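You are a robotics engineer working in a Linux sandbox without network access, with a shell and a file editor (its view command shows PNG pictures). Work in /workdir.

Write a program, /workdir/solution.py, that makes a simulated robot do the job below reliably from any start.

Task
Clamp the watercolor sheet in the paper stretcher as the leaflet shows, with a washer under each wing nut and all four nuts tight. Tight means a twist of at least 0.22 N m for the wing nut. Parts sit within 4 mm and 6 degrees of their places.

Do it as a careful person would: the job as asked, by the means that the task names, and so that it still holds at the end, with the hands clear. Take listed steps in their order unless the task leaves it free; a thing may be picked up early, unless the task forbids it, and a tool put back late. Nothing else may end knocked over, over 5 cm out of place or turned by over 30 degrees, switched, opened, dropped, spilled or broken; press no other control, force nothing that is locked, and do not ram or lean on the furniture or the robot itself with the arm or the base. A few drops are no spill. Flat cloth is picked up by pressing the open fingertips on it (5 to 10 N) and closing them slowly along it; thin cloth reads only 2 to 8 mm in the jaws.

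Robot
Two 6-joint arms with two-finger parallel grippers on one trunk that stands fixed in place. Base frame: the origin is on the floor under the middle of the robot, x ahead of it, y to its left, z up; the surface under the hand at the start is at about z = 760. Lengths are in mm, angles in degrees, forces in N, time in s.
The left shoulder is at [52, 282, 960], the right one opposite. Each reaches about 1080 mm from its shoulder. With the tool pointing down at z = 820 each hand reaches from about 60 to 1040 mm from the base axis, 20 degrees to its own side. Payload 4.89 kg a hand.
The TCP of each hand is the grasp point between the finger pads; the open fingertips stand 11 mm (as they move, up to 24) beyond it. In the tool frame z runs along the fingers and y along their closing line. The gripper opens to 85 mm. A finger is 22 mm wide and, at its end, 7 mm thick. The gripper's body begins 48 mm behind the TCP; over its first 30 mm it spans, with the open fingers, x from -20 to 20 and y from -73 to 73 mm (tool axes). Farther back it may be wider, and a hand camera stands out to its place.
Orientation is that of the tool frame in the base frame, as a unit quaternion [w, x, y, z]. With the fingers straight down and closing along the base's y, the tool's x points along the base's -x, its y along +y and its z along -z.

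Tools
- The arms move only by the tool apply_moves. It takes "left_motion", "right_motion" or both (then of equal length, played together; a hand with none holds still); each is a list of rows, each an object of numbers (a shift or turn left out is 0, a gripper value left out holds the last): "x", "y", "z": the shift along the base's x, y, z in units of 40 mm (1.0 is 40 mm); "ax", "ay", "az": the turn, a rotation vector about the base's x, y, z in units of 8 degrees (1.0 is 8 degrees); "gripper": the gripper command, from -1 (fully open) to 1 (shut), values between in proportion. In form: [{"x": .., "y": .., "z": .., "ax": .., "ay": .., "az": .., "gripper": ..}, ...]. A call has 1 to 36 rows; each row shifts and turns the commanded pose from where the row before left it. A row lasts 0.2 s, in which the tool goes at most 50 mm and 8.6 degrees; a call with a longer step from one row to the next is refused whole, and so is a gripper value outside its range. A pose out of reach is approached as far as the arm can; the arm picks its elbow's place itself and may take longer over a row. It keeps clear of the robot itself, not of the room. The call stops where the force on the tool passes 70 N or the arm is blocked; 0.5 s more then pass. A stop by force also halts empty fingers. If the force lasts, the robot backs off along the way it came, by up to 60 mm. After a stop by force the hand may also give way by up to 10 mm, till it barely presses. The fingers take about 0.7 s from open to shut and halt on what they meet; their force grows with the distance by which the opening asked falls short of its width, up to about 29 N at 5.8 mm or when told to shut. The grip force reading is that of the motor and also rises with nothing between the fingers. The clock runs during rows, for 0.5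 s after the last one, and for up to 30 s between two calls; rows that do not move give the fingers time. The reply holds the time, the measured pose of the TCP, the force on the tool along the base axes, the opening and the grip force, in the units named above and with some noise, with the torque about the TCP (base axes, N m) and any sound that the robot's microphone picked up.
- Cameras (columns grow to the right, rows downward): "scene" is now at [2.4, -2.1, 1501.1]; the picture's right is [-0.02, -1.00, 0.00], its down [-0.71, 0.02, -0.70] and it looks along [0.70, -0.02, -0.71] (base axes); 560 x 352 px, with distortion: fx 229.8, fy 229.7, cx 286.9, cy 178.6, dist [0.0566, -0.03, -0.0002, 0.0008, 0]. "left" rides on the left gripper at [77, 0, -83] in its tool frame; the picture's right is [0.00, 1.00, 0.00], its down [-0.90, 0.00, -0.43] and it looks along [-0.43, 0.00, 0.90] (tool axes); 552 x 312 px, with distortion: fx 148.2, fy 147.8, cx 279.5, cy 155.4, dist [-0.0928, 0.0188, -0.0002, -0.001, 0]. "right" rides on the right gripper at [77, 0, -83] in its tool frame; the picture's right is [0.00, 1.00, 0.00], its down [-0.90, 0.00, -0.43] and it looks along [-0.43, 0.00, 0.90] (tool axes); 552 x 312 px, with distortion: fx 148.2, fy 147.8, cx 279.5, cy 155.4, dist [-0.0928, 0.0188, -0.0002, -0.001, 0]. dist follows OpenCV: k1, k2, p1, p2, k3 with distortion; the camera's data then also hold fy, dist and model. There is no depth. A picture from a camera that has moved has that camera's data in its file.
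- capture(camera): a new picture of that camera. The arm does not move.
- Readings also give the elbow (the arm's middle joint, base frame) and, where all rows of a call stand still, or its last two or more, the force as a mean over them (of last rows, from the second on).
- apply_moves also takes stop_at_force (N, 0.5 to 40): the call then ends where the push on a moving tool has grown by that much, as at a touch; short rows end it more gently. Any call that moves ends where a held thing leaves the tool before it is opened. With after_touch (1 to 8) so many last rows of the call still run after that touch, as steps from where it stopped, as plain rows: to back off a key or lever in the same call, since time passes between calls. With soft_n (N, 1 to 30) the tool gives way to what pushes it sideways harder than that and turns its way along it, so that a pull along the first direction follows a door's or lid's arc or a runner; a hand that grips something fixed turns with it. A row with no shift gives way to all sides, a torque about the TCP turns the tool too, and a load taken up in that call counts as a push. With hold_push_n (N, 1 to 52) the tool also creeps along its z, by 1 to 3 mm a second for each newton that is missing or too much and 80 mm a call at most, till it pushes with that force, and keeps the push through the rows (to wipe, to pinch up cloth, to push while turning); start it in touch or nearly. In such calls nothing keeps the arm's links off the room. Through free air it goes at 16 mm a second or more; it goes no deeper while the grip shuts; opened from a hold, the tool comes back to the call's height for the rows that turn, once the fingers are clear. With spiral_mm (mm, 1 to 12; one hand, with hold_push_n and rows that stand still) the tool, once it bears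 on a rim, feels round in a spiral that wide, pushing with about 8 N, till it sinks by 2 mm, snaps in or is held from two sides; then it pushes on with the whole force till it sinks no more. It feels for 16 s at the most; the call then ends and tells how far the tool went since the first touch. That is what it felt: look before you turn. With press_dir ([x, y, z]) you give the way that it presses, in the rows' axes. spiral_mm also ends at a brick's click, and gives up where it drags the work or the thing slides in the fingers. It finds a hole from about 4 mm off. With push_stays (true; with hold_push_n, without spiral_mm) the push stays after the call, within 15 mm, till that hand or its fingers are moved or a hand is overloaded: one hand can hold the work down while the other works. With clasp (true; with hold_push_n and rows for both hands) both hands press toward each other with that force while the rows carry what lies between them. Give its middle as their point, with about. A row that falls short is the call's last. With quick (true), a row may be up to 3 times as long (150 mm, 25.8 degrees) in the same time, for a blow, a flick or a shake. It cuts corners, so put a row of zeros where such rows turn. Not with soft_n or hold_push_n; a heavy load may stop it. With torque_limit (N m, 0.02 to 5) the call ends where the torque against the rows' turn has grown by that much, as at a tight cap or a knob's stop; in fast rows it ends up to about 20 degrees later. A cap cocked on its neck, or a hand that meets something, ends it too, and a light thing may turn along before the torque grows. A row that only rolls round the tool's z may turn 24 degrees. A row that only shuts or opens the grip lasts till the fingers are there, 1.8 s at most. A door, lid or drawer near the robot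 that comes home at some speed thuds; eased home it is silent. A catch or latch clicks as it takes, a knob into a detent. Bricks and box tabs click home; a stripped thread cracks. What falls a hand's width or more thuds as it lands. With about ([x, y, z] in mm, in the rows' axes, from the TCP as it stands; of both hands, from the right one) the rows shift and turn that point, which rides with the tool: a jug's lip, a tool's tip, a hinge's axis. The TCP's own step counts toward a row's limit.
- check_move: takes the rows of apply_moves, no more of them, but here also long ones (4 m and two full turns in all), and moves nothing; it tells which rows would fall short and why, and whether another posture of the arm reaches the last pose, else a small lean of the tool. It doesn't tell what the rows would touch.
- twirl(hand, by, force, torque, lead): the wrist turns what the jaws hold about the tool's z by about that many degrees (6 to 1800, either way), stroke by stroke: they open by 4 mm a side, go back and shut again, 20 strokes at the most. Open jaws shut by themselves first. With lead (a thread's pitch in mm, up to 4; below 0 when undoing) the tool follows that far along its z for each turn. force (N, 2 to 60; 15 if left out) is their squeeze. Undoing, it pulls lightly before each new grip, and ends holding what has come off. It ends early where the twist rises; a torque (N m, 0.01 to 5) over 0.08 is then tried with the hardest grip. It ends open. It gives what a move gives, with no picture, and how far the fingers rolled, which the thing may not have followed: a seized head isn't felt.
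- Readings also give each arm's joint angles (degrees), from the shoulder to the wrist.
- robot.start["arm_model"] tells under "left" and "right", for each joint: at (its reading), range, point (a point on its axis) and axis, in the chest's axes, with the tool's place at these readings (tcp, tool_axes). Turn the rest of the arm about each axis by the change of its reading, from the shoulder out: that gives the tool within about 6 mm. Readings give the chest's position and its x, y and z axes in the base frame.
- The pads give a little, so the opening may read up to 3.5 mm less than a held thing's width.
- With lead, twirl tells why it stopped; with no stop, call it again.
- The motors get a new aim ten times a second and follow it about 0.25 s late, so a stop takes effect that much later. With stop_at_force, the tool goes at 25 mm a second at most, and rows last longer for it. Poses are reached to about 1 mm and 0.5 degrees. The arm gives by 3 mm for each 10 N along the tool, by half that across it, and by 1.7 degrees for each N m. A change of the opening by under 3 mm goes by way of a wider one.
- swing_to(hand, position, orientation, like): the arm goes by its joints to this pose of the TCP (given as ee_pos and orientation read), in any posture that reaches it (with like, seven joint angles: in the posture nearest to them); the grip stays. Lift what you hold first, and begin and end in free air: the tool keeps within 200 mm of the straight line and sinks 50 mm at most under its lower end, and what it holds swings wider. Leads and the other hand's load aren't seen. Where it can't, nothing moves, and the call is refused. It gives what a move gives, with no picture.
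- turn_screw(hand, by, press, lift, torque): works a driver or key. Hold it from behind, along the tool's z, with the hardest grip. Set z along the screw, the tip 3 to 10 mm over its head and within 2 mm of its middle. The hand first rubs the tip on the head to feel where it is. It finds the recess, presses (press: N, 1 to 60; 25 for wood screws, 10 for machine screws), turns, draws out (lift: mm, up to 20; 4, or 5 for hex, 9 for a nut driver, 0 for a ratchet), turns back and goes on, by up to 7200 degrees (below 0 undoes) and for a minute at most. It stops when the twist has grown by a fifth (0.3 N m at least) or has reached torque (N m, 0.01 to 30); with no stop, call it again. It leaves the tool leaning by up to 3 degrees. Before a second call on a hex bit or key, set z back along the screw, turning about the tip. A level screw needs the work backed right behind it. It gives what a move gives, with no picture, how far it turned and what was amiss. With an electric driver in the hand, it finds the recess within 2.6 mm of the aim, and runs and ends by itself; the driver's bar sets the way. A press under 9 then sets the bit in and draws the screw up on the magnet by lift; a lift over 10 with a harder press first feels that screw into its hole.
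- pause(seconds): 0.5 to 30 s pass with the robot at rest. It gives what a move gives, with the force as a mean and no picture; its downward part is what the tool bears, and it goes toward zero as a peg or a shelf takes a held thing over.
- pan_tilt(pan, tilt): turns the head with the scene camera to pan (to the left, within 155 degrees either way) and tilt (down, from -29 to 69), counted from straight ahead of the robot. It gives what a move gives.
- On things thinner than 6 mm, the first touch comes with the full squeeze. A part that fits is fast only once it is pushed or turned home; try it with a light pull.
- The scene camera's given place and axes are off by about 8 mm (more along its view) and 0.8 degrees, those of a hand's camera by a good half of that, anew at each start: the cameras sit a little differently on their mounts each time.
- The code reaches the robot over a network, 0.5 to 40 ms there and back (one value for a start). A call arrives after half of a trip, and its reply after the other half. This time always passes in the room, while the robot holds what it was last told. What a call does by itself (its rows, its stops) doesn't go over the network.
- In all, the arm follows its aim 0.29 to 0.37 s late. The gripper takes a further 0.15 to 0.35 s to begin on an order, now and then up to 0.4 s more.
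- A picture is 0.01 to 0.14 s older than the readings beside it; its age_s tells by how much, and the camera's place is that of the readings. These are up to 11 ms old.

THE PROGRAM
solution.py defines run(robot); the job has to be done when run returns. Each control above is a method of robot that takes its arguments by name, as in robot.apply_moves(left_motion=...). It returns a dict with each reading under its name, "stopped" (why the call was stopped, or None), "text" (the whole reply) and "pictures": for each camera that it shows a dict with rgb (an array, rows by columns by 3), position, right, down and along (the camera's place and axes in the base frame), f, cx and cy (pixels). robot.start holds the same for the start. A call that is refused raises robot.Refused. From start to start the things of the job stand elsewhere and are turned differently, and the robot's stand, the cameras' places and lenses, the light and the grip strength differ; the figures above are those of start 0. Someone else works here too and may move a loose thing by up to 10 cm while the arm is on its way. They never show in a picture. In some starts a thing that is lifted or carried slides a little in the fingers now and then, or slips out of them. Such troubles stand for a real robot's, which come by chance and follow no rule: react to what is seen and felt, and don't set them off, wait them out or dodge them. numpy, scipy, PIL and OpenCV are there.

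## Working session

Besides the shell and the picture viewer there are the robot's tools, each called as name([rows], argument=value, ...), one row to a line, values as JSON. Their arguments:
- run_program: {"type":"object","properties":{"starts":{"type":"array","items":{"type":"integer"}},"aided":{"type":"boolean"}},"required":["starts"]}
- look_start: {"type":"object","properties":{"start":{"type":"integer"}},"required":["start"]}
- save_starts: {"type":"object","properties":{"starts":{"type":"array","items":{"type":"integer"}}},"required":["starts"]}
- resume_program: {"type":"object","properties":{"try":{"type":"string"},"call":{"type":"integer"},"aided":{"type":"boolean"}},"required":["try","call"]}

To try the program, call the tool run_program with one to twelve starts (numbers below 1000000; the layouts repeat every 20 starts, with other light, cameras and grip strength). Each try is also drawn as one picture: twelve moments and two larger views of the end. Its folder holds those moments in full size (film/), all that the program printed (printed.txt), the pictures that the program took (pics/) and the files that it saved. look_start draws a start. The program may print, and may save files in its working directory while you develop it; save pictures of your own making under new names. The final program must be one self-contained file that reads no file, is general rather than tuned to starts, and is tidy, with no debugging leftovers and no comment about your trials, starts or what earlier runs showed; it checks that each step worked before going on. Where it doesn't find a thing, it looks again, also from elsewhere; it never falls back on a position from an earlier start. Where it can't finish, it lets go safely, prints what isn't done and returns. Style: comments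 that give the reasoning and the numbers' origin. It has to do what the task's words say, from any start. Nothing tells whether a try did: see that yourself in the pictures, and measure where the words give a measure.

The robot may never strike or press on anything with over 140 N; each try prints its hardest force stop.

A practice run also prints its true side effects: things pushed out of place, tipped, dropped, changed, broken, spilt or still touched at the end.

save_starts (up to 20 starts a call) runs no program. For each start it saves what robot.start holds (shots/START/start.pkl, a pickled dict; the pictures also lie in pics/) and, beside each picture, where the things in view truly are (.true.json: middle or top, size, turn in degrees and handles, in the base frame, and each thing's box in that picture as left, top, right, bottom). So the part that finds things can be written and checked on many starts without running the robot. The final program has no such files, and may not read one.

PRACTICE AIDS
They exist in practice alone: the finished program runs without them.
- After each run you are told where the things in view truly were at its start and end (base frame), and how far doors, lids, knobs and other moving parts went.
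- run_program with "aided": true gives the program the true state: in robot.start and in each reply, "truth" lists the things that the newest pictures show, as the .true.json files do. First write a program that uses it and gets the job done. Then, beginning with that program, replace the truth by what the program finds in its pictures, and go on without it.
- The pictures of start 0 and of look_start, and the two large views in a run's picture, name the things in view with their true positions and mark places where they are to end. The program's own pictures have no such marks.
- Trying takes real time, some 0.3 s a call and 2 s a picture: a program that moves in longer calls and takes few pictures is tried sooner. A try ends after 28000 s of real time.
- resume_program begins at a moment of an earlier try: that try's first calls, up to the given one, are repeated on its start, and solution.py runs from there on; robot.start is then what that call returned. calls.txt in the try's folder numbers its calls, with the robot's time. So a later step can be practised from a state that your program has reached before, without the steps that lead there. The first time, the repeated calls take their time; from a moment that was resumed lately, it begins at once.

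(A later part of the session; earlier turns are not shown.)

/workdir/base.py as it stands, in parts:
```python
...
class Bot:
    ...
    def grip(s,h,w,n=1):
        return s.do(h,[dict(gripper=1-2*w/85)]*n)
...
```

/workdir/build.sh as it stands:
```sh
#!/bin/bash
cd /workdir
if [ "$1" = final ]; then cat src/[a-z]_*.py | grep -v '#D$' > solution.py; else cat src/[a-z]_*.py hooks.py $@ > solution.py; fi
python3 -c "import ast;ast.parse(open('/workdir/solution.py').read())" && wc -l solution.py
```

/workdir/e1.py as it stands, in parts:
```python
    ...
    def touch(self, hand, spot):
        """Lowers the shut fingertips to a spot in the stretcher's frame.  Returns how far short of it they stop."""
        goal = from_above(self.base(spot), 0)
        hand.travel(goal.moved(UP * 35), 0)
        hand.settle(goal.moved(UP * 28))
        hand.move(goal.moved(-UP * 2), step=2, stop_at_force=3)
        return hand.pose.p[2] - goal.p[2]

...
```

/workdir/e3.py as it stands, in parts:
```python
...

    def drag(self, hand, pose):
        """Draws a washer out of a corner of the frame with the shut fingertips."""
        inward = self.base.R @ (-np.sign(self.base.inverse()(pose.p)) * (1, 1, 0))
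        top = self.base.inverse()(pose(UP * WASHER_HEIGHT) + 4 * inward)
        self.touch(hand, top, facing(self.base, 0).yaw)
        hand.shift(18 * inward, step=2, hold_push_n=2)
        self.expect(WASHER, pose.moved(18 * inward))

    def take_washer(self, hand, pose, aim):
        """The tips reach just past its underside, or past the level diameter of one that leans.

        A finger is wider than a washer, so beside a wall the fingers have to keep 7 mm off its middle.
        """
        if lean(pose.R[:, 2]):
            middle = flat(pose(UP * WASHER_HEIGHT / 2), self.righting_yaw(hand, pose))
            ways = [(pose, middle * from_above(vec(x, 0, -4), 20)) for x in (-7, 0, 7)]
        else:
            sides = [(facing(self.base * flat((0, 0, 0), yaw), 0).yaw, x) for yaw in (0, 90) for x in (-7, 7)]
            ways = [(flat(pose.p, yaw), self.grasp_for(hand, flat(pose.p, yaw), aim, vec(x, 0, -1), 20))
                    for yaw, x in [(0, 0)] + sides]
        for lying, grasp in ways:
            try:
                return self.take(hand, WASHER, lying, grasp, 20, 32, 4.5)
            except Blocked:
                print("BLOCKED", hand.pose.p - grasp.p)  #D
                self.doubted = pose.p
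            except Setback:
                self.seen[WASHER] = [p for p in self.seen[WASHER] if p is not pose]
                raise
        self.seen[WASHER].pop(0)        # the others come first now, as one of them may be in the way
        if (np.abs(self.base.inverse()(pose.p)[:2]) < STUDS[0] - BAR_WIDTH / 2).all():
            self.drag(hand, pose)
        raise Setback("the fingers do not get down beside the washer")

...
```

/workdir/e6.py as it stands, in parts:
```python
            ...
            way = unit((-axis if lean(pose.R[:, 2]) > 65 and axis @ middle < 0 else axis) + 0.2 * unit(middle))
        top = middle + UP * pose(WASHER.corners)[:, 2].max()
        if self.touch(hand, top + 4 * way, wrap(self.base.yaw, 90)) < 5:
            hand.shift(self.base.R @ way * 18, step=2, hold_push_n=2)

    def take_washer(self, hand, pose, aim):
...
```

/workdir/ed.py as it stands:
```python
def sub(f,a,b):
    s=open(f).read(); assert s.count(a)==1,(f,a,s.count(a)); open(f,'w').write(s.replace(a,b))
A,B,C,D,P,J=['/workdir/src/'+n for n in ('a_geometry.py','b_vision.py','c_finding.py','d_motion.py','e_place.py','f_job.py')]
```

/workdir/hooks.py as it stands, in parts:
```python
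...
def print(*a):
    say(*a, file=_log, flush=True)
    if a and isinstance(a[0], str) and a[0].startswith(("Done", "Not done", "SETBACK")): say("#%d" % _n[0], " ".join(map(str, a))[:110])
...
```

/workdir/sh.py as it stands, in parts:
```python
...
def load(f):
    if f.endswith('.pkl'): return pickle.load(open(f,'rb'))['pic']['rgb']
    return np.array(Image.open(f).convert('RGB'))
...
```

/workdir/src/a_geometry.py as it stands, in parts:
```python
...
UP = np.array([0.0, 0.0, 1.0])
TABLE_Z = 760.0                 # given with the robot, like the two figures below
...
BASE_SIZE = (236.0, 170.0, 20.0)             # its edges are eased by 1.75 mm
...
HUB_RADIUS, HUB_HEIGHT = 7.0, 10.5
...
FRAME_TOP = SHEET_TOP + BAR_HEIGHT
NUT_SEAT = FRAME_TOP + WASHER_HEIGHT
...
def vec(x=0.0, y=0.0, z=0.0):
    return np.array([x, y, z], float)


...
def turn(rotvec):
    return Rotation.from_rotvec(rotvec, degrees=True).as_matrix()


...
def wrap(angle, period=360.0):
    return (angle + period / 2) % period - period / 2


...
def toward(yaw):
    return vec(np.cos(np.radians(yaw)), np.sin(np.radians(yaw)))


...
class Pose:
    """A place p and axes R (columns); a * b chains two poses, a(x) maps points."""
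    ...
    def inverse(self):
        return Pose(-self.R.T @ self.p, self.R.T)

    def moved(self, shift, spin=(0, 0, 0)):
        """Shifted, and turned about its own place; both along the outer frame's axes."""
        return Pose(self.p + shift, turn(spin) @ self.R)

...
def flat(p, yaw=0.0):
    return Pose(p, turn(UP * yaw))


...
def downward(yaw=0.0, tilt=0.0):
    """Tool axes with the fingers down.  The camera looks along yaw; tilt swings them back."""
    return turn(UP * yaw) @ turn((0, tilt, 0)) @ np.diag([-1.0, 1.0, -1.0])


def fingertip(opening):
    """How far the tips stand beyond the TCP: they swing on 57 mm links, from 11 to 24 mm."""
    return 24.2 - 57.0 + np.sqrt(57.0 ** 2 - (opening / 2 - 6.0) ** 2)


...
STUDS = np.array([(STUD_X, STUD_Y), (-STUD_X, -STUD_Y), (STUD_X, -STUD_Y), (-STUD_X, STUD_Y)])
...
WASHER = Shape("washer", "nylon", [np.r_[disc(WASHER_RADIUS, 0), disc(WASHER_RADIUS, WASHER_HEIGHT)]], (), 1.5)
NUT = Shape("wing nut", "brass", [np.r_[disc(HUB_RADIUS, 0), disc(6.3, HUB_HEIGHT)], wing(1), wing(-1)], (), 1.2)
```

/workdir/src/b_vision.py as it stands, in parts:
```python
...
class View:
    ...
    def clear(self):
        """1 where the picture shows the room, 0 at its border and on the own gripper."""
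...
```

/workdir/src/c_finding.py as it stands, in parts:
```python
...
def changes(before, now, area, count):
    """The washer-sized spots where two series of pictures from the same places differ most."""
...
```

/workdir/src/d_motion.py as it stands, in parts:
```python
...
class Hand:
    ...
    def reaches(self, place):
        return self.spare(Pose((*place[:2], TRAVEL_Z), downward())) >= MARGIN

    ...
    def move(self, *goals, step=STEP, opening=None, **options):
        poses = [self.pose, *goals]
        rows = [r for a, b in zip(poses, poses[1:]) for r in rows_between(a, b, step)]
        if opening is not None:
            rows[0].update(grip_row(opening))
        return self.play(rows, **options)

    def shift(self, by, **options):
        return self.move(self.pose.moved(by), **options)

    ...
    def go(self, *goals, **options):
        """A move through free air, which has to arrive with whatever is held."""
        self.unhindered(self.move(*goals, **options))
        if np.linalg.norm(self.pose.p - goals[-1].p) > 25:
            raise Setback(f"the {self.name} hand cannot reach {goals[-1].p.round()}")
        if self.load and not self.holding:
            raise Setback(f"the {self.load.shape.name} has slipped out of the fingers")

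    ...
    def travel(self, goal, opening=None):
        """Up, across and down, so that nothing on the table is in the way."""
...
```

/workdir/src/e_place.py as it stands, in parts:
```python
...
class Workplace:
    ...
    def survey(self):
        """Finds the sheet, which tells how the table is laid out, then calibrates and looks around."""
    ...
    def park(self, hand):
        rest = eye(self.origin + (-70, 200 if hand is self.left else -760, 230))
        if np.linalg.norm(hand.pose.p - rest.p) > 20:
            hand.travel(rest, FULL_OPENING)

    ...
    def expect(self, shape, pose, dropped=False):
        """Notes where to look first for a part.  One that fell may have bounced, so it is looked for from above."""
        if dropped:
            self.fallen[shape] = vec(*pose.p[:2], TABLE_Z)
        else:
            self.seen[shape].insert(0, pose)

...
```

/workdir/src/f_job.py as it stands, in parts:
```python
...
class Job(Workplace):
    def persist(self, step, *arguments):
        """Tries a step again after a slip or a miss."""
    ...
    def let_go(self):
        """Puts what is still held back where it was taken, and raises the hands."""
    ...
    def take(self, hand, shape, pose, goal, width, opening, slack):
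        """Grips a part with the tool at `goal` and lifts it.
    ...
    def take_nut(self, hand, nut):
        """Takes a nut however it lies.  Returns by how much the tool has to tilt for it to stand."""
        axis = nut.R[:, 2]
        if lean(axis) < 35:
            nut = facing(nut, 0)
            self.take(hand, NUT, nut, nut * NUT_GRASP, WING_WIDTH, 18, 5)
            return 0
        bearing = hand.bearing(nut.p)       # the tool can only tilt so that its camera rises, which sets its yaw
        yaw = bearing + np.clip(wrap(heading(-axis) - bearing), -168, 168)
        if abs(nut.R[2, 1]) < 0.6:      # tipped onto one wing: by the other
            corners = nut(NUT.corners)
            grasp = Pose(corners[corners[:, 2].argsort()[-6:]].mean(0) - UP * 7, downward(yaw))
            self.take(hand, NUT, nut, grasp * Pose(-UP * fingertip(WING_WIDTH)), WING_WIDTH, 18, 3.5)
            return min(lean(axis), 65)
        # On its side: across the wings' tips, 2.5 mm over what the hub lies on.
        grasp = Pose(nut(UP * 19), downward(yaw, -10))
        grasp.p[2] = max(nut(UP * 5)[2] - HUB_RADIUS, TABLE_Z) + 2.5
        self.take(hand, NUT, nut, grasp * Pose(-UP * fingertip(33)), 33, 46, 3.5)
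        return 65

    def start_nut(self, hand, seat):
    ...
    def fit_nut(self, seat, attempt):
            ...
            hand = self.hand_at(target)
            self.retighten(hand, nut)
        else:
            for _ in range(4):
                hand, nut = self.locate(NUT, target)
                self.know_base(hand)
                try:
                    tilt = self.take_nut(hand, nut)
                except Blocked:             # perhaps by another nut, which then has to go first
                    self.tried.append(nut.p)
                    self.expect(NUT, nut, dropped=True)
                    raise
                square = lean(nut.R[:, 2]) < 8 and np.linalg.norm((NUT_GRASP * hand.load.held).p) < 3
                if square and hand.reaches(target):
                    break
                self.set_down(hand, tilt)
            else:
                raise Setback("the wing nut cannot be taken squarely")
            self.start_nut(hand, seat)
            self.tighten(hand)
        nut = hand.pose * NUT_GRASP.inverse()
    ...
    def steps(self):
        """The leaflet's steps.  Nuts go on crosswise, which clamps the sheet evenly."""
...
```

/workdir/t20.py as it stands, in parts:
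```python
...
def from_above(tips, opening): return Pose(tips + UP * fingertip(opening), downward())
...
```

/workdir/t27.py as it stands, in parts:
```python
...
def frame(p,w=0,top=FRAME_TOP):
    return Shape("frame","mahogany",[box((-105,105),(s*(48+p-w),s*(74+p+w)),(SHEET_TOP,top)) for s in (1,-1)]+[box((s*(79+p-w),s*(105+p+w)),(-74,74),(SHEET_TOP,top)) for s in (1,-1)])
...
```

```bash
cd /workdir && awk '{printf "%s", ($4=="capture")?"C":"."; if (NR%100==0) printf " %d t=%s\n", NR, $2}' runs/031_start315/calls.txt; echo; grep -h -B3 -A1 "hold_push_n': 2" runs/0[23]*/log.txt | sed -E 's/ +/ /g; s/stopped in row.*/STOP/' | cut -c1-150 | head -30
```

```text
.CC.CC.CC.CC.CC..C.C.C.C.........C.C..C.C.........C.C..C..C..C..........C..C.C..........C.C..C..C..C 100 t=175.5
......C...........C.C..C..C..C.......C..........C.............C..C..C..C..........C...........C..... 200 t=340.2
.......C.C.C.C..C..C..C........C..........C.C.C.C.C..C...C........C........C.C.C.C.C..C...C......... 300 t=469.0
.C...........C.C.C.C.C..C...C........C...........C..C..C..C..C..C.........C.C.C.C.C.C..C..C...C..... 400 t=602.3
.....C.C.C.C.C.C..C..C...C.........C.C.C.C.C..C..C...C...........C.C.C.C.C..C..C...C........C.C.C.C. 500 t=758.5
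C.C..C..C...C.......C...............................................................C.C..C..C...C... 600 t=935.4
....C.C.C.C.C.C..C..C...C..........C.C.C.C.C.C..C..C...C........C................................... 700 t=1105.7
............................C.C..C..C...C.......C.C.C.C.C.C..C..C...C......C.C.C.C.C.C..C..C...C.... 800 t=1263.4
......C.C.C.C.C.C..C..C...C......C.C.C.C.C.C..C..C...C.......C.C.C.C.C.C..C..C...C......C.C.C.C.C.C. 900 t=1413.2
.C..C...C..........C.C.C.C.C.C..C..C...C......C.C.C.C.C.C..C..C...C.......C.C.C.C.C.C..C..C...C..... 1000 t=1562.9
.
#488 t751 l n3 [758.7 128.2 842. ] yaw 79.0 lean 0.1 F [-0.7 -0.2 0.2] T [ 0. 0.02 -0.03] w 0.1 {'stop_at_force': 6} 
#489 t752 l n3 [758.6 127. 842. ] yaw 79.0 lean 0.1 F [ 0.1 -0.2 0.7] T [0.01 0.01 0.03] w 0.1 {'stop_at_force': 6} 
#490 t755 l n15 [758.1 127. 823.2] yaw 79.0 lean 0.0 F [-0.2 -0.7 1.2] T [-0.01 0.04 -0.01] w 0.1 {'stop_at_force': 3} STOP
#491 t759 l n13 [737.7 112.6 820.6] yaw 79.0 lean 0.2 F [-0.3 -0.1 0.7] T [-0.02 0.01 -0.02] w 0.1 {'hold_push_n': 2} 
SETBACK the fingers do not get down beside the washer
--
#550 t839 l n13 [741.2 124.5 844.9] yaw 79.1 lean 0.3 F [ 0.3 0.5 -0.2] T [-0.01 0. -0.01] w 0.0 
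#551 t840 l n3 [741.9 125.6 839. ] yaw 79.0 lean 0.2 F [0.1 0.5 0.2] T [-0.02 -0.01 0.02] w 0.0 {'stop_at_force': 6} 
#552 t844 l n16 [742.2 125.4 809.9] yaw 79.0 lean 0.2 F [0.5 0.3 0.6] T [ 0.03 -0.03 0. ] w 0.0 {'stop_at_force': 3} STOP
#553 t847 l n13 [720.7 111.6 809.8] yaw 79.0 lean 0.3 F [-0.4 1.3 0.7] T [-0.03 -0.01 0. ] w 0.0 {'hold_push_n': 2} 
SETBACK the fingers do not get down beside the washer
--
#339 t504 r n3 [670.7 -1.2 844.5] yaw -77.7 lean 0.2 F [-0.2 -0.5 0.2] T [ 0. -0.01 0. ] w 0.0 {'stop_at_force': 6} 
#340 t505 r n3 [670.6 -0.1 844.5] yaw -77.7 lean 0.2 F [ 0.6 0.4 -0.3] T [ 0.02 -0.01 0.01] w 0.0 {'stop_at_force': 6} 
#341 t508 r n15 [670.9 -0.6 823.1] yaw -77.7 lean 0.2 F [ 0.9 -0.2 0.9] T [-0.03 0.04 0.03] w 0.0 {'stop_at_force': 3} STOP
#342 t512 r n13 [685. 20.2 815.4] yaw -77.7 lean 0.4 F [-0.1 -0.3 0.3] T [ 0. -0.04 0.02] w 0.0 {'hold_push_n': 2} 
SETBACK the fingers do not get down beside the washer
--
#400 t578 r n3 [677. 2. 836.2] yaw -78.0 lean 0.1 F [ 0.3 -0.1 -0.4] T [ 0. -0.05 0.01] w 0.0 {'stop_at_force': 6} 
#401 t580 r n3 [676.8 3.1 836.2] yaw -78.0 lean 0.1 F [ 0.3 -0.6 -0.1] T [ 0.02 -0.02 0.03] w 0.0 {'stop_at_force': 6} 
#402 t584 r n15 [676.9 3.2 809.9] yaw -77.8 lean 0.0 F [ 0.2 -0.8 0. ] T [ 0. -0.01 0.03] w 0.0 {'stop_at_force': 3} STOP
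#403 t587 r n13 [690.7 23.4 809.8] yaw -77.8 lean 0.1 F [ 0.2 -1.1 3.6] T [-0.02 -0.01 0.01] w 0.0 {'hold_push_n': 2} 
SETBACK the fingers do not get down beside the washer
--
#261 t413 r n3 [673.1 25.2 840.5] yaw 1.3 lean 0.3 F [ 0.7 -0.5 0. ] T [ 0.01 -0.01 0. ] w 0.0 {'stop_at_force': 6} 
#262 t414 r n3 [673.1 26.3 840.4] yaw 1.3 lean 0.3 F [ 0.6 0.4 -0.4] T [-0.04 0.03 -0.03] w 0.0 {'stop_at_force': 6} 
#263 t417 r n15 [672.9 26.8 823.5] yaw 1.3 lean 0.3 F [ 0.1 -0.3 0.9] T [0.01 0.02 0.02] w 0.0 {'stop_at_force': 3} STOP
#264 t420 r n13 [655.5 45.3 818.4] yaw 1.3 lean 0.3 F [-0.2 0.1 -0.6] T [-0.02 0. -0.02] w 0.0 {'hold_push_n': 2} 
SETBACK the fingers do not get down beside the washer
--
```

```bash
cd /workdir && cat > e7.py <<'EOF'
from ed import *
sub(J, '''    def drag(self, hand, pose):
        """Draws a washer away from what is in the way with the shut fingertips, which also topples one on its rim."""
        pose = self.base.inverse() * pose
''', '''    def drag(self, hand, top, way, yaw):
        """Draws a small part along `way` with the shut fingertips on its top; both are in the stretcher's frame."""
        if self.touch(hand, top + 4 * way, yaw) < 5:
            hand.shift(self.base.R @ way * 18, step=2, hold_push_n=2)

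    def free_washer(self, hand, pose):
        """Draws a washer away from what is in the fingers' way, which also topples one on its rim."""
        pose = self.base.inverse() * pose
''')
sub(J, '''        top = middle + UP * pose(WASHER.corners)[:, 2].max()
        if self.touch(hand, top + 4 * way, wrap(self.base.yaw, 90)) < 5:
            hand.shift(self.base.R @ way * 18, step=2, hold_push_n=2)
''', '''        self.drag(hand, middle + UP * pose(WASHER.corners)[:, 2].max(), way, wrap(self.base.yaw, 90))
''')
sub(J, '''        self.drag(hand, pose)
''', '''        self.free_washer(hand, pose)
''')
sub(J, '''        grasp = Pose(nut(UP * 19), downward(yaw, -10))
        grasp.p[2] = max(nut(UP * 5)[2] - HUB_RADIUS, TABLE_Z) + 2.5
        self.take(hand, NUT, nut, grasp * Pose(-UP * fingertip(33)), 33, 46, 3.5)
        return 65
''', '''        floor = max(nut(UP * 5)[2] - HUB_RADIUS, TABLE_Z)
        try:
            grasp = flat((*nut(UP * 19)[:2], floor + 2.5), yaw) * from_above(vec(), 33, -10)
            self.take(hand, NUT, nut, grasp, 33, 46, 3.5)
            return 65
        except Blocked:                 # then by the hub, for which the fingers come down on its own wings
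            print("SETBACK (hub grip)")  #D
            self.doubted = nut.p
            grasp = flat((*nut(UP * 9)[:2], floor + HUB_RADIUS), yaw) * from_above(vec(), 2 * HUB_RADIUS)
            self.take(hand, NUT, nut, grasp, 2 * HUB_RADIUS, 22, 5)
            return 0

    def free_nut(self, hand, nut):
        """Draws a nut away from what is in the fingers' way.  Where that is does not show, so the direction changes."""
        middle, ways = nut(UP * 9), [toward(yaw) for yaw in (-90, 0, 90, 180)]
        ways = [w for w in ways if abs((middle + 18 * w - self.origin)[0]) < 165 or w[0] * (middle - self.origin)[0] < 1]
        way, top = ways[len(self.tried) % len(ways)], vec(*middle[:2], nut(NUT.corners)[:, 2].max())
        print("SETBACK (drag)", way.round(), middle)  #D
        self.drag(hand, self.base.inverse()(top), way @ self.base.R, wrap(nut.yaw, 180))
''')
sub(J, '''                except Blocked:             # perhaps by another nut, which then has to go first
                    self.tried.append(nut.p)
                    self.expect(NUT, nut, dropped=True)
                    raise
''', '''                except Blocked:
                    self.tried.append(nut.p)
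                    self.expect(NUT, nut, dropped=True)
                    self.free_nut(hand, nut)
                    raise
''')
EOF
python3 e7.py
cat > nutdrop.py <<'EOF'


# ---- development only: nuts are dropped beside obstacles instead of being screwed on
_rng = [None]
def _places(job):
    r = _rng[0]; board = job.origin + (0, -600, 0)
    kind = r.choice(["rest", "rest", "rest", "edge", "base", "frame", "peg"])
    j = lambda s: vec(*r.uniform(-s, s, 2))
    if kind == "rest":
        x, y = [(58, -52), (58, 82), (-62, 15), (-62, 95)][r.integers(4)]
        return kind, board + (x, y, 16) + j(14)
    if kind == "peg": return kind, board + (-60, -70, 16) + j(30)
    if kind == "edge": return kind, board + (r.uniform(-90, 90), -152, 8) + j(5)
    if kind == "base":
        k = int(abs(job.base.R[1, 1]) > 0.7); out = job.base.R[:, k] * -np.sign(job.base.R[1, k])
        return kind, job.base.p + out * (BASE_SIZE[k] / 2 + 16) + job.base.R[:, 1 - k] * r.uniform(-25, 25) + UP * 36
    return kind, job.base(vec(r.choice([-1, 1]) * r.uniform(20, 55), r.choice([-1, 1]) * 30, FRAME_TOP + 1))
class _Next(Exception): pass
def _drop(job, hand):
    r = _rng[0]; kind, p = _places(job)
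    if not hand.reaches(p): kind, p = "frame", job.base(vec(0, 25, FRAME_TOP + 1))
    yaw = r.uniform(-80, 80)
    R = downward(yaw) @ turn((r.choice([-1, 1]) * r.uniform(25, 35), 0, 0))
    goal = Pose(p + UP * r.uniform(14, 22) - R @ hand.load.held.p, R)
    hand.travel(Pose(goal.p + UP * 50, downward(yaw))); hand.go(goal.moved(UP * 40)); hand.move(goal, step=8, stop_at_force=4)
    print("SETBACK (forced drop)", kind, p)
    hand.grip(30); hand.load = None; hand.shift(UP * 50)
    job.expect(NUT, flat(p), dropped=True)
    raise _Next()
Job.start_nut = lambda self, hand, seat: _drop(self, hand)
Job.nut_on = lambda self, hand, seat: None
def _run(robot):
    _rng[0] = np.random.default_rng(int(abs(robot.start["left_ee_pos"][0] * 1000 + robot.start["right_ee_pos"][1] * 77 + robot.start["pictures"]["scene"]["f"] * 999)))
    job = Job(robot); job.survey()
    for doing, step, arguments in list(job.steps())[:5]:
        job.persist(step, *arguments)
    for k in range(12):
        if job.rig.state["time_s"] > 1000: break
        try:
            job.persist(job.fit_nut, flat((*STUDS[int(np.argmin([job.base((*s, 0))[1] + job.base((*s, 0))[0] for s in STUDS]))], NUT_SEAT)))
        except _Next:
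            pass
        except Unfinished as e:
            print("Not done", e); job.let_go(); job.seen[NUT] = []; job.fallen.clear()
    for hand in (job.left, job.right): job.park(hand)
EOF
./build.sh nutdrop.py
```

```text
2065 solution.py
```

run_program(starts=[315,309,304,316,310,319], aided=true)

```text
start 315: the program ran to its end; ended at 1343 s after 934 calls; force stops 0; side effects: none; picture: runs/032_start315/film.png
truly, at the start (base frame, mm): paper stretcher middle [560.0, 41.0, 784.0], turned 176.0 degrees; watercolor sheet middle [614.0, 300.0, 785.0], turned -90.0 degrees; short lap bar middle [488.0, -245.0, 783.0], turned -90.0 degrees; long lap bar middle [608.0, -285.0, 783.0], turned -90.0 degrees; short lap bar middle [545.0, -245.0, 783.0], turned -90.0 degrees; long lap bar middle [676.0, -267.0, 783.0], turned 79.0 degrees; nylon washer middle [493.0, 390.0, 777.0], turned -90.0 degrees; nylon washer middle [493.0, 330.0, 777.0], turned -90.0 degrees; nylon washer middle [493.0, 270.0, 777.0], turned -90.0 degrees; nylon washer middle [493.0, 210.0, 777.0], turned -90.0 degrees; wing nut middle [623.0, -422.0, 778.0], turned 162.0 degrees; wing nut middle [450.0, -252.0, 770.0], turned 101.0 degrees; wing nut middle [483.0, -484.0, 770.0], turned 15.0 degrees; wing nut middle [475.0, -531.0, 770.0], turned 3.0 degrees; stretcher bar board middle [578.0, -300.0, 768.0], turned -90.0 degrees; paper rest board middle [578.0, 300.0, 772.0], turned -90.0 degrees
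truly, at the end (base frame, mm): paper stretcher middle [562.0, 38.0, 784.0], turned 176.0 degrees; watercolor sheet middle [561.0, 39.0, 781.0], turned 176.0 degrees; short lap bar middle [654.0, 32.0, 788.0], turned -94.0 degrees; long lap bar middle [558.0, -24.0, 788.0], turned 176.0 degrees; short lap bar middle [470.0, 44.0, 788.0], turned -94.0 degrees; long lap bar middle [565.0, 100.0, 788.0], turned -4.0 degrees; nylon washer middle [493.0, 390.0, 777.0], turned -90.0 degrees; nylon washer middle [493.0, 330.0, 777.0], turned -90.0 degrees; nylon washer middle [493.0, 270.0, 777.0], turned -90.0 degrees; nylon washer middle [493.0, 210.0, 777.0], turned -90.0 degrees; wing nut middle [520.0, -303.0, 774.0], turned -158.0 degrees; wing nut middle [617.0, -80.0, 767.0], turned -88.0 degrees; wing nut middle [557.0, -62.0, 770.0], turned 2.0 degrees; wing nut middle [475.0, -531.0, 770.0], turned 3.0 degrees; stretcher bar board middle [578.0, -300.0, 768.0], turned -90.0 degrees; paper rest board middle [578.0, 300.0, 772.0], turned -90.0 degrees
truly, parts that move: watercolour set lid turns from 0 (shut) to 184 (open) degrees: -0 at the start, -0 to -0 on the way, -0 at the end
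#232 SETBACK (forced drop) rest [ 512.27 -284.07  776.  ]
#258 SETBACK (forced drop) base [561.23 -65.07 796.  ]
#285 SETBACK (forced drop) base [539.83 -63.61 796.  ]
#307 SETBACK the fingers did not get hold of the wing nut
#327 SETBACK (hub grip)
#337 SETBACK the fingers did not get hold of the wing nut
#359 SETBACK (hub grip)
#369 SETBACK the fingers did not get hold of the wing nut
#389 SETBACK (hub grip)
#398 SETBACK the fingers did not get hold of the wing nut
#418 SETBACK (hub grip)
#429 SETBACK the fingers did not get hold of the wing nut
#448 SETBACK (hub grip)
#461 SETBACK the fingers did not get hold of the wing nut
#480 SETBACK (hub grip)
#493 SETBACK the fingers did not get hold of the wing nut
#514 SETBACK (hub grip)
#523 SETBACK the fingers did not get hold of the wing nut
#543 SETBACK (hub grip)
#557 SETBACK the fingers did not get hold of the wing nut
#578 SETBACK (hub grip)
#588 SETBACK the right hand was stopped: stopped in row 3 (right hand): the held thing left the tool; the commanded
#591 Not done the right hand was stopped: stopped in row 3 (right hand): the held thing left the tool; the commande
#625 SETBACK (forced drop) base [553.54 -62.82 796.  ]
#648 SETBACK (drag) [1. 0. 0.] [557.15 -62.18 769.  ]
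#654 SETBACK the fingers do not get down beside the wing nut
#679 SETBACK (hub grip)
#690 SETBACK the fingers did not get hold of the wing nut
#712 SETBACK (hub grip)
#721 SETBACK the fingers did not get hold of the wing nut
#740 SETBACK (hub grip)
#749 SETBACK the fingers did not get hold of the wing nut
#770 SETBACK (hub grip)
#781 SETBACK the fingers did not get hold of the wing nut
#800 SETBACK (hub grip)
#809 SETBACK the fingers did not get hold of the wing nut
#828 SETBACK (hub grip)
#840 SETBACK the fingers did not get hold of the wing nut
#860 SETBACK (hub grip)
#869 SETBACK the fingers did not get hold of the wing nut
#886 SETBACK (hub grip)
#896 SETBACK the right hand was stopped: stopped in row 3 (right hand): the held thing left the tool; the commanded
#923 SETBACK (hub grip)
#931 SETBACK the fingers did not get hold of the wing nut
#933 Not done the fingers did not get hold of the wing nut

start 309: the program ran to its end; ended at 1011 s after 744 calls; force stops 0; side effects: none; picture: runs/032_start309/film.png
truly, at the start (base frame, mm): paper stretcher middle [631.0, -26.0, 784.0], turned -89.0 degrees; watercolor sheet middle [664.0, 250.0, 785.0], turned -90.0 degrees; short lap bar middle [506.0, -273.0, 777.0], turned -72.0 degrees; long lap bar middle [658.0, -335.0, 783.0], turned -90.0 degrees; short lap bar middle [677.0, -199.0, 771.0], turned 1.0 degrees; long lap bar middle [734.0, -436.0, 775.0], turned -110.0 degrees; nylon washer middle [543.0, 340.0, 777.0], turned -90.0 degrees; nylon washer middle [543.0, 280.0, 777.0], turned -90.0 degrees; nylon washer middle [543.0, 220.0, 777.0], turned -90.0 degrees; nylon washer middle [543.0, 160.0, 777.0], turned -90.0 degrees; wing nut middle [658.0, -529.0, 770.0], turned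 -73.0 degrees; wing nut middle [487.0, -447.0, 770.0], turned 44.0 degrees; wing nut middle [548.0, -466.0, 778.0], turned -83.0 degrees; wing nut middle [607.0, -555.0, 770.0], turned -115.0 degrees; stretcher bar board middle [628.0, -350.0, 768.0], turned -90.0 degrees; paper rest board middle [628.0, 250.0, 772.0], turned -90.0 degrees
truly, at the end (base frame, mm): paper stretcher middle [631.0, -26.0, 784.0], turned -88.0 degrees; watercolor sheet middle [631.0, -26.0, 781.0], turned -88.0 degrees; short lap bar middle [628.0, 66.0, 788.0], turned 2.0 degrees; long lap bar middle [569.0, -28.0, 788.0], turned -88.0 degrees; short lap bar middle [633.0, -119.0, 788.0], turned 2.0 degrees; long lap bar middle [693.0, -24.0, 788.0], turned -88.0 degrees; nylon washer middle [543.0, 340.0, 777.0], turned -90.0 degrees; nylon washer middle [543.0, 280.0, 777.0], turned -90.0 degrees; nylon washer middle [543.0, 220.0, 777.0], turned -90.0 degrees; nylon washer middle [543.0, 160.0, 777.0], turned -90.0 degrees; wing nut middle [611.0, -184.0, 767.0], turned 149.0 degrees; wing nut middle [487.0, -447.0, 770.0], turned 44.0 degrees; wing nut middle [582.0, -236.0, 775.0], turned -124.0 degrees; wing nut middle [607.0, -555.0, 770.0], turned -115.0 degrees; stretcher bar board middle [615.0, -348.0, 768.0], turned -87.0 degrees; empty half pan middle [845.0, -535.0, 767.0], turned -108.0 degrees
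truly, parts that move: watercolour set lid turns from 0 (shut) to 184 (open) degrees: -0 at the start, -0 to -0 on the way, -0 at the end
#232 SETBACK (forced drop) rest [ 601.57 -254.72  776.  ]
#254 SETBACK the fingers did not get hold of the wing nut
#276 SETBACK the fingers did not get hold of the wing nut
#298 SETBACK (hub grip)
#309 SETBACK the fingers did not get hold of the wing nut
#329 SETBACK (hub grip)
#339 SETBACK the fingers did not get hold of the wing nut
#360 SETBACK the fingers did not get hold of the wing nut
#379 SETBACK (hub grip)
#387 SETBACK the fingers did not get hold of the wing nut
#408 SETBACK (hub grip)
#420 SETBACK the fingers did not get hold of the wing nut
#440 SETBACK (hub grip)
#452 SETBACK the fingers did not get hold of the wing nut
#471 SETBACK (hub grip)
#480 SETBACK the fingers did not get hold of the wing nut
#500 SETBACK (hub grip)
#511 SETBACK the right hand was stopped: stopped in row 3 (right hand): the held thing left the tool; the commanded
#514 Not done the right hand was stopped: stopped in row 3 (right hand): the held thing left the tool; the commande
#545 SETBACK (forced drop) edge [ 702.37 -499.29  768.  ]
#566 SETBACK the wing nut has slipped out of the fingers
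#599 SETBACK (forced drop) rest [ 717.56 -257.03  776.  ]
#620 SETBACK the fingers did not get hold of the wing nut
#642 SETBACK the fingers did not get hold of the wing nut
#665 SETBACK the fingers did not get hold of the wing nut
#687 SETBACK the fingers did not get hold of the wing nut
#741 SETBACK (forced drop) base [ 622.45 -159.13  796.  ]

start 304: the program ran to its end; ended at 1226 s after 941 calls; force stops 0; side effects: none; picture: runs/032_start304/film.png
truly, at the start (base frame, mm): paper stretcher middle [638.0, 49.0, 784.0], turned -91.0 degrees; watercolor sheet middle [666.0, 332.0, 785.0], turned -87.0 degrees; short lap bar middle [500.0, -283.0, 773.0], turned -83.0 degrees; long lap bar middle [658.0, -235.0, 783.0], turned -90.0 degrees; short lap bar middle [595.0, -195.0, 783.0], turned -90.0 degrees; long lap bar middle [731.0, -330.0, 780.0], turned -78.0 degrees; nylon washer middle [541.0, 416.0, 777.0], turned -87.0 degrees; nylon washer middle [544.0, 356.0, 777.0], turned -87.0 degrees; nylon washer middle [547.0, 296.0, 777.0], turned -87.0 degrees; nylon washer middle [550.0, 236.0, 777.0], turned -87.0 degrees; wing nut middle [579.0, -363.0, 778.0], turned 140.0 degrees; wing nut middle [485.0, -170.0, 770.0], turned -93.0 degrees; wing nut middle [626.0, -453.0, 770.0], turned -83.0 degrees; wing nut middle [530.0, -400.0, 770.0], turned 171.0 degrees; stretcher bar board middle [628.0, -250.0, 768.0], turned -90.0 degrees; paper rest board middle [630.0, 330.0, 772.0], turned -87.0 degrees
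truly, at the end (base frame, mm): paper stretcher middle [637.0, 53.0, 784.0], turned -91.0 degrees; watercolor sheet middle [637.0, 54.0, 780.0], turned -91.0 degrees; short lap bar middle [639.0, 145.0, 788.0], turned -1.0 degrees; long lap bar middle [699.0, 51.0, 788.0], turned -91.0 degrees; short lap bar middle [635.0, -40.0, 788.0], turned 179.0 degrees; long lap bar middle [576.0, 54.0, 788.0], turned -91.0 degrees; nylon washer middle [541.0, 416.0, 777.0], turned -87.0 degrees; nylon washer middle [544.0, 356.0, 777.0], turned -87.0 degrees; nylon washer middle [547.0, 296.0, 777.0], turned -87.0 degrees; nylon washer middle [550.0, 236.0, 777.0], turned -87.0 degrees; wing nut middle [581.0, -368.0, 778.0], turned 140.0 degrees; wing nut middle [697.0, -343.0, 774.0], turned 129.0 degrees; wing nut middle [670.0, 35.0, 787.0], turned -110.0 degrees; wing nut middle [530.0, -402.0, 770.0], turned 169.0 degrees; stretcher bar board middle [631.0, -255.0, 768.0], turned -90.0 degrees; paper rest board middle [630.0, 330.0, 772.0], turned -87.0 degrees
truly, parts that move: watercolour set lid turns from 0 (shut) to 184 (open) degrees: -0 at the start, -0 to -0 on the way, -0 at the end
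#230 SETBACK (forced drop) edge [ 684.04 -429.17  768.  ]
#251 SETBACK the wing nut has slipped out of the fingers
#283 SETBACK (forced drop) base [646.79 -85.26 796.  ]
#303 SETBACK (hub grip)
#311 SETBACK (drag) [1. 0. 0.] [637.22 -95.05 766.74]
#318 SETBACK the fingers do not get down beside the wing nut
#343 SETBACK (hub grip)
#350 SETBACK (drag) [0. 1. 0.] [638.82 -95.66 767.04]
#355 SETBACK the fingers do not get down beside the wing nut
#376 SETBACK (hub grip)
#383 SETBACK (drag) [-1.  0.  0.] [638.97 -95.8  766.71]
#389 SETBACK the fingers do not get down beside the wing nut
#413 SETBACK (hub grip)
#425 SETBACK the fingers did not get hold of the wing nut
#445 SETBACK (hub grip)
#453 SETBACK (drag) [ 0. -1.  0.] [636.74 -95.56 766.44]
#458 SETBACK the fingers do not get down beside the wing nut
#480 SETBACK (hub grip)
#489 SETBACK the fingers did not get hold of the wing nut
#509 SETBACK (hub grip)
#521 SETBACK the fingers did not get hold of the wing nut
#543 SETBACK (hub grip)
#553 SETBACK the fingers did not get hold of the wing nut
#574 SETBACK (hub grip)
#583 SETBACK (drag) [1. 0. 0.] [634.66 -98.54 766.93]
#589 SETBACK the fingers do not get down beside the wing nut
#613 SETBACK (hub grip)
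#625 SETBACK the fingers did not get hold of the wing nut
#627 Not done the fingers did not get hold of the wing nut
#657 SETBACK (forced drop) rest [ 705.2  -202.56  776.  ]
#677 SETBACK (hub grip)
#688 SETBACK (drag) [0. 1. 0.] [ 714.68 -191.57  774.14]
#694 SETBACK the fingers do not get down beside the wing nut
#715 SETBACK (hub grip)
#724 SETBACK (drag) [-1.  0.  0.] [ 714.4  -192.29  774.69]
#729 SETBACK the fingers do not get down beside the wing nut
#753 SETBACK the right hand was stopped: stopped in row 3 (right hand): the held thing left the tool; the commanded
#775 SETBACK (hub grip)
#816 SETBACK the fingers did not get hold of the wing nut
#846 SETBACK (hub grip)
#884 SETBACK the fingers did not get hold of the wing nut
#938 SETBACK (forced drop) rest [ 712.2  -331.93  776.  ]

start 316: the program ran to its end; ended at 1014 s after 758 calls; force stops 0; side effects: none; picture: runs/032_start316/film.png
truly, at the start (base frame, mm): paper stretcher middle [688.0, 12.0, 784.0], turned -87.0 degrees; watercolor sheet middle [714.0, 300.0, 785.0], turned -90.0 degrees; short lap bar middle [551.0, -218.0, 772.0], turned 90.0 degrees; long lap bar middle [708.0, -285.0, 783.0], turned -90.0 degrees; short lap bar middle [640.0, -308.0, 783.0], turned 98.0 degrees; long lap bar middle [765.0, -285.0, 783.0], turned -90.0 degrees; nylon washer middle [593.0, 390.0, 777.0], turned -90.0 degrees; nylon washer middle [593.0, 330.0, 777.0], turned -90.0 degrees; nylon washer middle [593.0, 270.0, 777.0], turned -90.0 degrees; nylon washer middle [593.0, 210.0, 777.0], turned -90.0 degrees; wing nut middle [540.0, -382.0, 767.0], turned -80.0 degrees; wing nut middle [702.0, -457.0, 770.0], turned -64.0 degrees; wing nut middle [567.0, -428.0, 778.0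], turned 16.0 degrees; wing nut middle [647.0, -496.0, 770.0], turned -167.0 degrees; paper rest board middle [678.0, 300.0, 772.0], turned -90.0 degrees; stretcher bar board middle [678.0, -300.0, 768.0], turned -90.0 degrees
truly, at the end (base frame, mm): paper stretcher middle [689.0, 10.0, 784.0], turned -86.0 degrees; watercolor sheet middle [689.0, 11.0, 781.0], turned -87.0 degrees; short lap bar middle [683.0, 103.0, 788.0], turned -176.0 degrees; long lap bar middle [627.0, 6.0, 788.0], turned -86.0 degrees; short lap bar middle [694.0, -82.0, 788.0], turned -176.0 degrees; long lap bar middle [751.0, 15.0, 788.0], turned -86.0 degrees; nylon washer middle [593.0, 390.0, 777.0], turned -90.0 degrees; nylon washer middle [593.0, 330.0, 777.0], turned -90.0 degrees; nylon washer middle [593.0, 270.0, 777.0], turned -90.0 degrees; nylon washer middle [593.0, 210.0, 777.0], turned -90.0 degrees; wing nut middle [540.0, -382.0, 767.0], turned -80.0 degrees; wing nut middle [702.0, -457.0, 770.0], turned -64.0 degrees; wing nut middle [719.0, -25.0, 791.0], turned 150.0 degrees; wing nut middle [647.0, -496.0, 770.0], turned -167.0 degrees; stretcher bar board middle [678.0, -302.0, 768.0], turned -90.0 degrees; paper rest board middle [678.0, 300.0, 772.0], turned -90.0 degrees
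truly, parts that move: watercolour set lid turns from 0 (shut) to 184 (open) degrees: -0 at the start, -0 to -0 on the way, -0 at the end
#222 SETBACK (forced drop) rest [ 620.33 -207.27  776.  ]
#249 SETBACK the fingers did not get hold of the wing nut
#270 SETBACK (hub grip)
#279 SETBACK the fingers did not get hold of the wing nut
#300 SETBACK (hub grip)
#311 SETBACK the right hand was stopped: stopped in row 3 (right hand): the held thing left the tool; the commanded
#339 SETBACK the fingers did not get hold of the wing nut
#364 SETBACK the fingers did not get hold of the wing nut
#389 SETBACK (forced drop) rest [ 726.12 -201.11  776.  ]
#410 SETBACK (hub grip)
#484 SETBACK (forced drop) rest [ 743.67 -211.22  776.  ]
#509 SETBACK the fingers did not get hold of the wing nut
#530 SETBACK the fingers did not get hold of the wing nut
#554 SETBACK the fingers did not get hold of the wing nut
#579 SETBACK the fingers did not get hold of the wing nut
#606 SETBACK (forced drop) frame [717.13  45.11 795.8 ]
#660 SETBACK (forced drop) rest [ 738.51 -207.09  776.  ]
#681 SETBACK (hub grip)
#755 SETBACK (forced drop) frame [721.55 -23.82 795.8 ]

start 310: the program ran to its end; ended at 1193 s after 917 calls; force stops 0; side effects: none; picture: runs/032_start310/film.png
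truly, at the start (base frame, mm): paper stretcher middle [612.0, 62.0, 784.0], turned -179.0 degrees; watercolor sheet middle [674.0, 395.0, 785.0], turned -90.0 degrees; short lap bar middle [532.0, -140.0, 783.0], turned -87.0 degrees; long lap bar middle [647.0, -205.0, 781.0], turned 87.0 degrees; short lap bar middle [589.0, -137.0, 783.0], turned -87.0 degrees; long lap bar middle [711.0, -172.0, 783.0], turned -87.0 degrees; nylon washer middle [554.0, 486.0, 777.0], turned -90.0 degrees; nylon washer middle [553.0, 426.0, 777.0], turned -90.0 degrees; nylon washer middle [553.0, 366.0, 777.0], turned -90.0 degrees; nylon washer middle [553.0, 306.0, 777.0], turned -90.0 degrees; wing nut middle [549.0, -386.0, 770.0], turned 35.0 degrees; wing nut middle [524.0, -311.0, 778.0], turned -133.0 degrees; wing nut middle [708.0, -324.0, 778.0], turned -69.0 degrees; wing nut middle [601.0, -397.0, 770.0], turned -38.0 degrees; stretcher bar board middle [625.0, -191.0, 768.0], turned -87.0 degrees; paper rest board middle [638.0, 395.0, 772.0], turned -90.0 degrees
truly, at the end (base frame, mm): paper stretcher middle [612.0, 68.0, 784.0], turned -178.0 degrees; watercolor sheet middle [612.0, 70.0, 781.0], turned -178.0 degrees; short lap bar middle [520.0, 65.0, 788.0], turned -88.0 degrees; long lap bar middle [614.0, 7.0, 788.0], turned 2.0 degrees; short lap bar middle [704.0, 72.0, 788.0], turned -88.0 degrees; long lap bar middle [610.0, 129.0, 788.0], turned 2.0 degrees; nylon washer middle [553.0, 426.0, 777.0], turned -90.0 degrees; nylon washer middle [553.0, 366.0, 777.0], turned -90.0 degrees; nylon washer middle [553.0, 306.0, 777.0], turned -90.0 degrees; wing nut middle [660.0, 54.0, 788.0], turned -15.0 degrees; wing nut middle [580.0, -289.0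, 778.0], turned 37.0 degrees; wing nut middle [567.0, -369.0, 766.0], turned -34.0 degrees; wing nut middle [601.0, -397.0, 770.0], turned -38.0 degrees; empty half pan middle [845.0, -385.0, 767.0], turned -108.0 degrees; stretcher bar board middle [608.0, -191.0, 768.0], turned -92.0 degrees; paper rest board middle [638.0, 395.0, 772.0], turned -90.0 degrees
truly, parts that move: watercolour set lid turns from 0 (shut) to 184 (open) degrees: -0 at the start, -0 to -0 on the way, -0 at the end
#68 SETBACK the right hand was stopped: stopped in row 7 (right hand): the held thing left the tool; the commanded
#120 SETBACK the short bar has slipped out of the fingers
#229 SETBACK the long bar is not in its place
#262 SETBACK (forced drop) edge [ 675.34 -363.72  768.  ]
#283 SETBACK the fingers did not get hold of the wing nut
#333 SETBACK (forced drop) base [635.07 -38.58 796.  ]
#352 SETBACK (drag) [1. 0. 0.] [632.88 -41.06 769.  ]
#357 SETBACK the fingers do not get down beside the wing nut
#383 SETBACK (forced drop) frame [639.97  92.54 795.8 ]
#399 SETBACK the wing nut has been moved
#423 SETBACK (forced drop) peg [ 589.6  -276.14  776.  ]
#448 SETBACK the fingers did not get hold of the wing nut
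#468 SETBACK the fingers did not get hold of the wing nut
#494 SETBACK (forced drop) rest [ 725.85 -262.08  776.  ]
#515 SETBACK the fingers did not get hold of the wing nut
#565 SETBACK (forced drop) edge [ 575.64 -362.39  768.  ]
#592 SETBACK (forced drop) frame [666.77  33.11 795.8 ]
#613 SETBACK (drag) [0. 1. 0.] [661.6   30.09 789.8 ]
#618 SETBACK the right hand was stopped: stopped in row 3 (right hand): the force on the tool changed by as much as
#640 SETBACK (hub grip)
#649 SETBACK the fingers did not get hold of the wing nut
#668 SETBACK (hub grip)
#677 SETBACK (drag) [-1.  0.  0.] [672.15  42.59 787.8 ]
#682 SETBACK the fingers do not get down beside the wing nut
#703 SETBACK (drag) [ 0. -1.  0.] [632.69 -41.27 769.  ]
#708 SETBACK the fingers do not get down beside the wing nut
#729 SETBACK (hub grip)
#740 SETBACK the right hand was stopped: stopped in row 3 (right hand): the held thing left the tool; the commanded
#764 SETBACK (hub grip)
#774 SETBACK the fingers did not get hold of the wing nut
#794 SETBACK (hub grip)
#806 SETBACK the right hand was stopped: stopped in row 3 (right hand): the held thing left the tool; the commanded
#837 SETBACK (drag) [1. 0. 0.] [632.92 -39.31 769.  ]
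#843 SETBACK the fingers do not get down beside the wing nut
#873 SETBACK (drag) [0. 1. 0.] [633.08 -39.37 769.  ]
#878 SETBACK the fingers do not get down beside the wing nut
#914 SETBACK (forced drop) peg [ 579.98 -290.96  776.  ]

start 319: the program ran to its end; ended at 1099 s after 833 calls; force stops 0; side effects: none; picture: runs/032_start319/film.png
truly, at the start (base frame, mm): paper stretcher middle [653.0, -57.0, 784.0], turned -90.0 degrees; watercolor sheet middle [666.0, 257.0, 785.0], turned -91.0 degrees; short lap bar middle [540.0, -348.0, 783.0], turned 85.0 degrees; long lap bar middle [658.0, -335.0, 783.0], turned -90.0 degrees; short lap bar middle [595.0, -295.0, 783.0], turned -90.0 degrees; long lap bar middle [741.0, -438.0, 779.0], turned 106.0 degrees; nylon washer middle [547.0, 348.0, 777.0], turned -91.0 degrees; nylon washer middle [546.0, 288.0, 777.0], turned -91.0 degrees; nylon washer middle [545.0, 228.0, 777.0], turned -91.0 degrees; nylon washer middle [544.0, 168.0, 777.0], turned -91.0 degrees; wing nut middle [488.0, -247.0, 770.0], turned 43.0 degrees; wing nut middle [622.0, -574.0, 770.0], turned -52.0 degrees; wing nut middle [503.0, -95.0, 770.0], turned -8.0 degrees; wing nut middle [538.0, -473.0, 778.0], turned -6.0 degrees; stretcher bar board middle [628.0, -350.0, 768.0], turned -90.0 degrees; paper rest board middle [630.0, 257.0, 772.0], turned -91.0 degrees
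truly, at the end (base frame, mm): paper stretcher middle [650.0, -59.0, 784.0], turned -91.0 degrees; watercolor sheet middle [651.0, -60.0, 781.0], turned -91.0 degrees; short lap bar middle [652.0, 34.0, 788.0], turned -1.0 degrees; long lap bar middle [712.0, -59.0, 788.0], turned -91.0 degrees; short lap bar middle [649.0, -151.0, 788.0], turned 179.0 degrees; long lap bar middle [588.0, -58.0, 788.0], turned 89.0 degrees; nylon washer middle [547.0, 348.0, 777.0], turned -91.0 degrees; nylon washer middle [546.0, 288.0, 777.0], turned -91.0 degrees; nylon washer middle [545.0, 228.0, 777.0], turned -91.0 degrees; nylon washer middle [544.0, 168.0, 777.0], turned -91.0 degrees; wing nut middle [488.0, -247.0, 770.0], turned 43.0 degrees; wing nut middle [622.0, -574.0, 770.0], turned -52.0 degrees; wing nut middle [503.0, -95.0, 770.0], turned -8.0 degrees; wing nut middle [559.0, -490.0, 767.0], turned 4.0 degrees; stretcher bar board middle [625.0, -340.0, 768.0], turned -90.0 degrees; paper rest board middle [630.0, 257.0, 772.0], turned -91.0 degrees
truly, parts that move: watercolour set lid turns from 0 (shut) to 184 (open) degrees: -0 at the start, -0 to -0 on the way, -0 at the end
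#245 SETBACK (forced drop) rest [ 699.08 -388.78  776.  ]
#303 SETBACK (forced drop) peg [ 586.46 -378.13  776.  ]
#326 SETBACK (hub grip)
#335 SETBACK the fingers did not get hold of the wing nut
#363 SETBACK the fingers did not get hold of the wing nut
#384 SETBACK the fingers did not get hold of the wing nut
#411 SETBACK (forced drop) edge [ 720.73 -490.27  768.  ]
#432 SETBACK (hub grip)
#443 SETBACK the right hand was stopped: stopped in row 3 (right hand): the held thing left the tool; the commanded
#504 SETBACK (forced drop) edge [ 565.15 -491.2   768.  ]
#526 SETBACK (hub grip)
#537 SETBACK the fingers did not get hold of the wing nut
#560 SETBACK (hub grip)
#573 SETBACK the fingers did not get hold of the wing nut
#594 SETBACK (hub grip)
#604 SETBACK the fingers did not get hold of the wing nut
#624 SETBACK (hub grip)
#635 SETBACK the fingers did not get hold of the wing nut
#656 SETBACK (hub grip)
#669 SETBACK the fingers did not get hold of the wing nut
#691 SETBACK (hub grip)
#700 SETBACK the fingers did not get hold of the wing nut
#722 SETBACK (hub grip)
#733 SETBACK the fingers did not get hold of the wing nut
#755 SETBACK (hub grip)
#768 SETBACK the fingers did not get hold of the wing nut
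#789 SETBACK (hub grip)
#799 SETBACK the fingers did not get hold of the wing nut
#819 SETBACK (hub grip)
#830 SETBACK the fingers did not get hold of the wing nut
#832 Not done the fingers did not get hold of the wing nut
```

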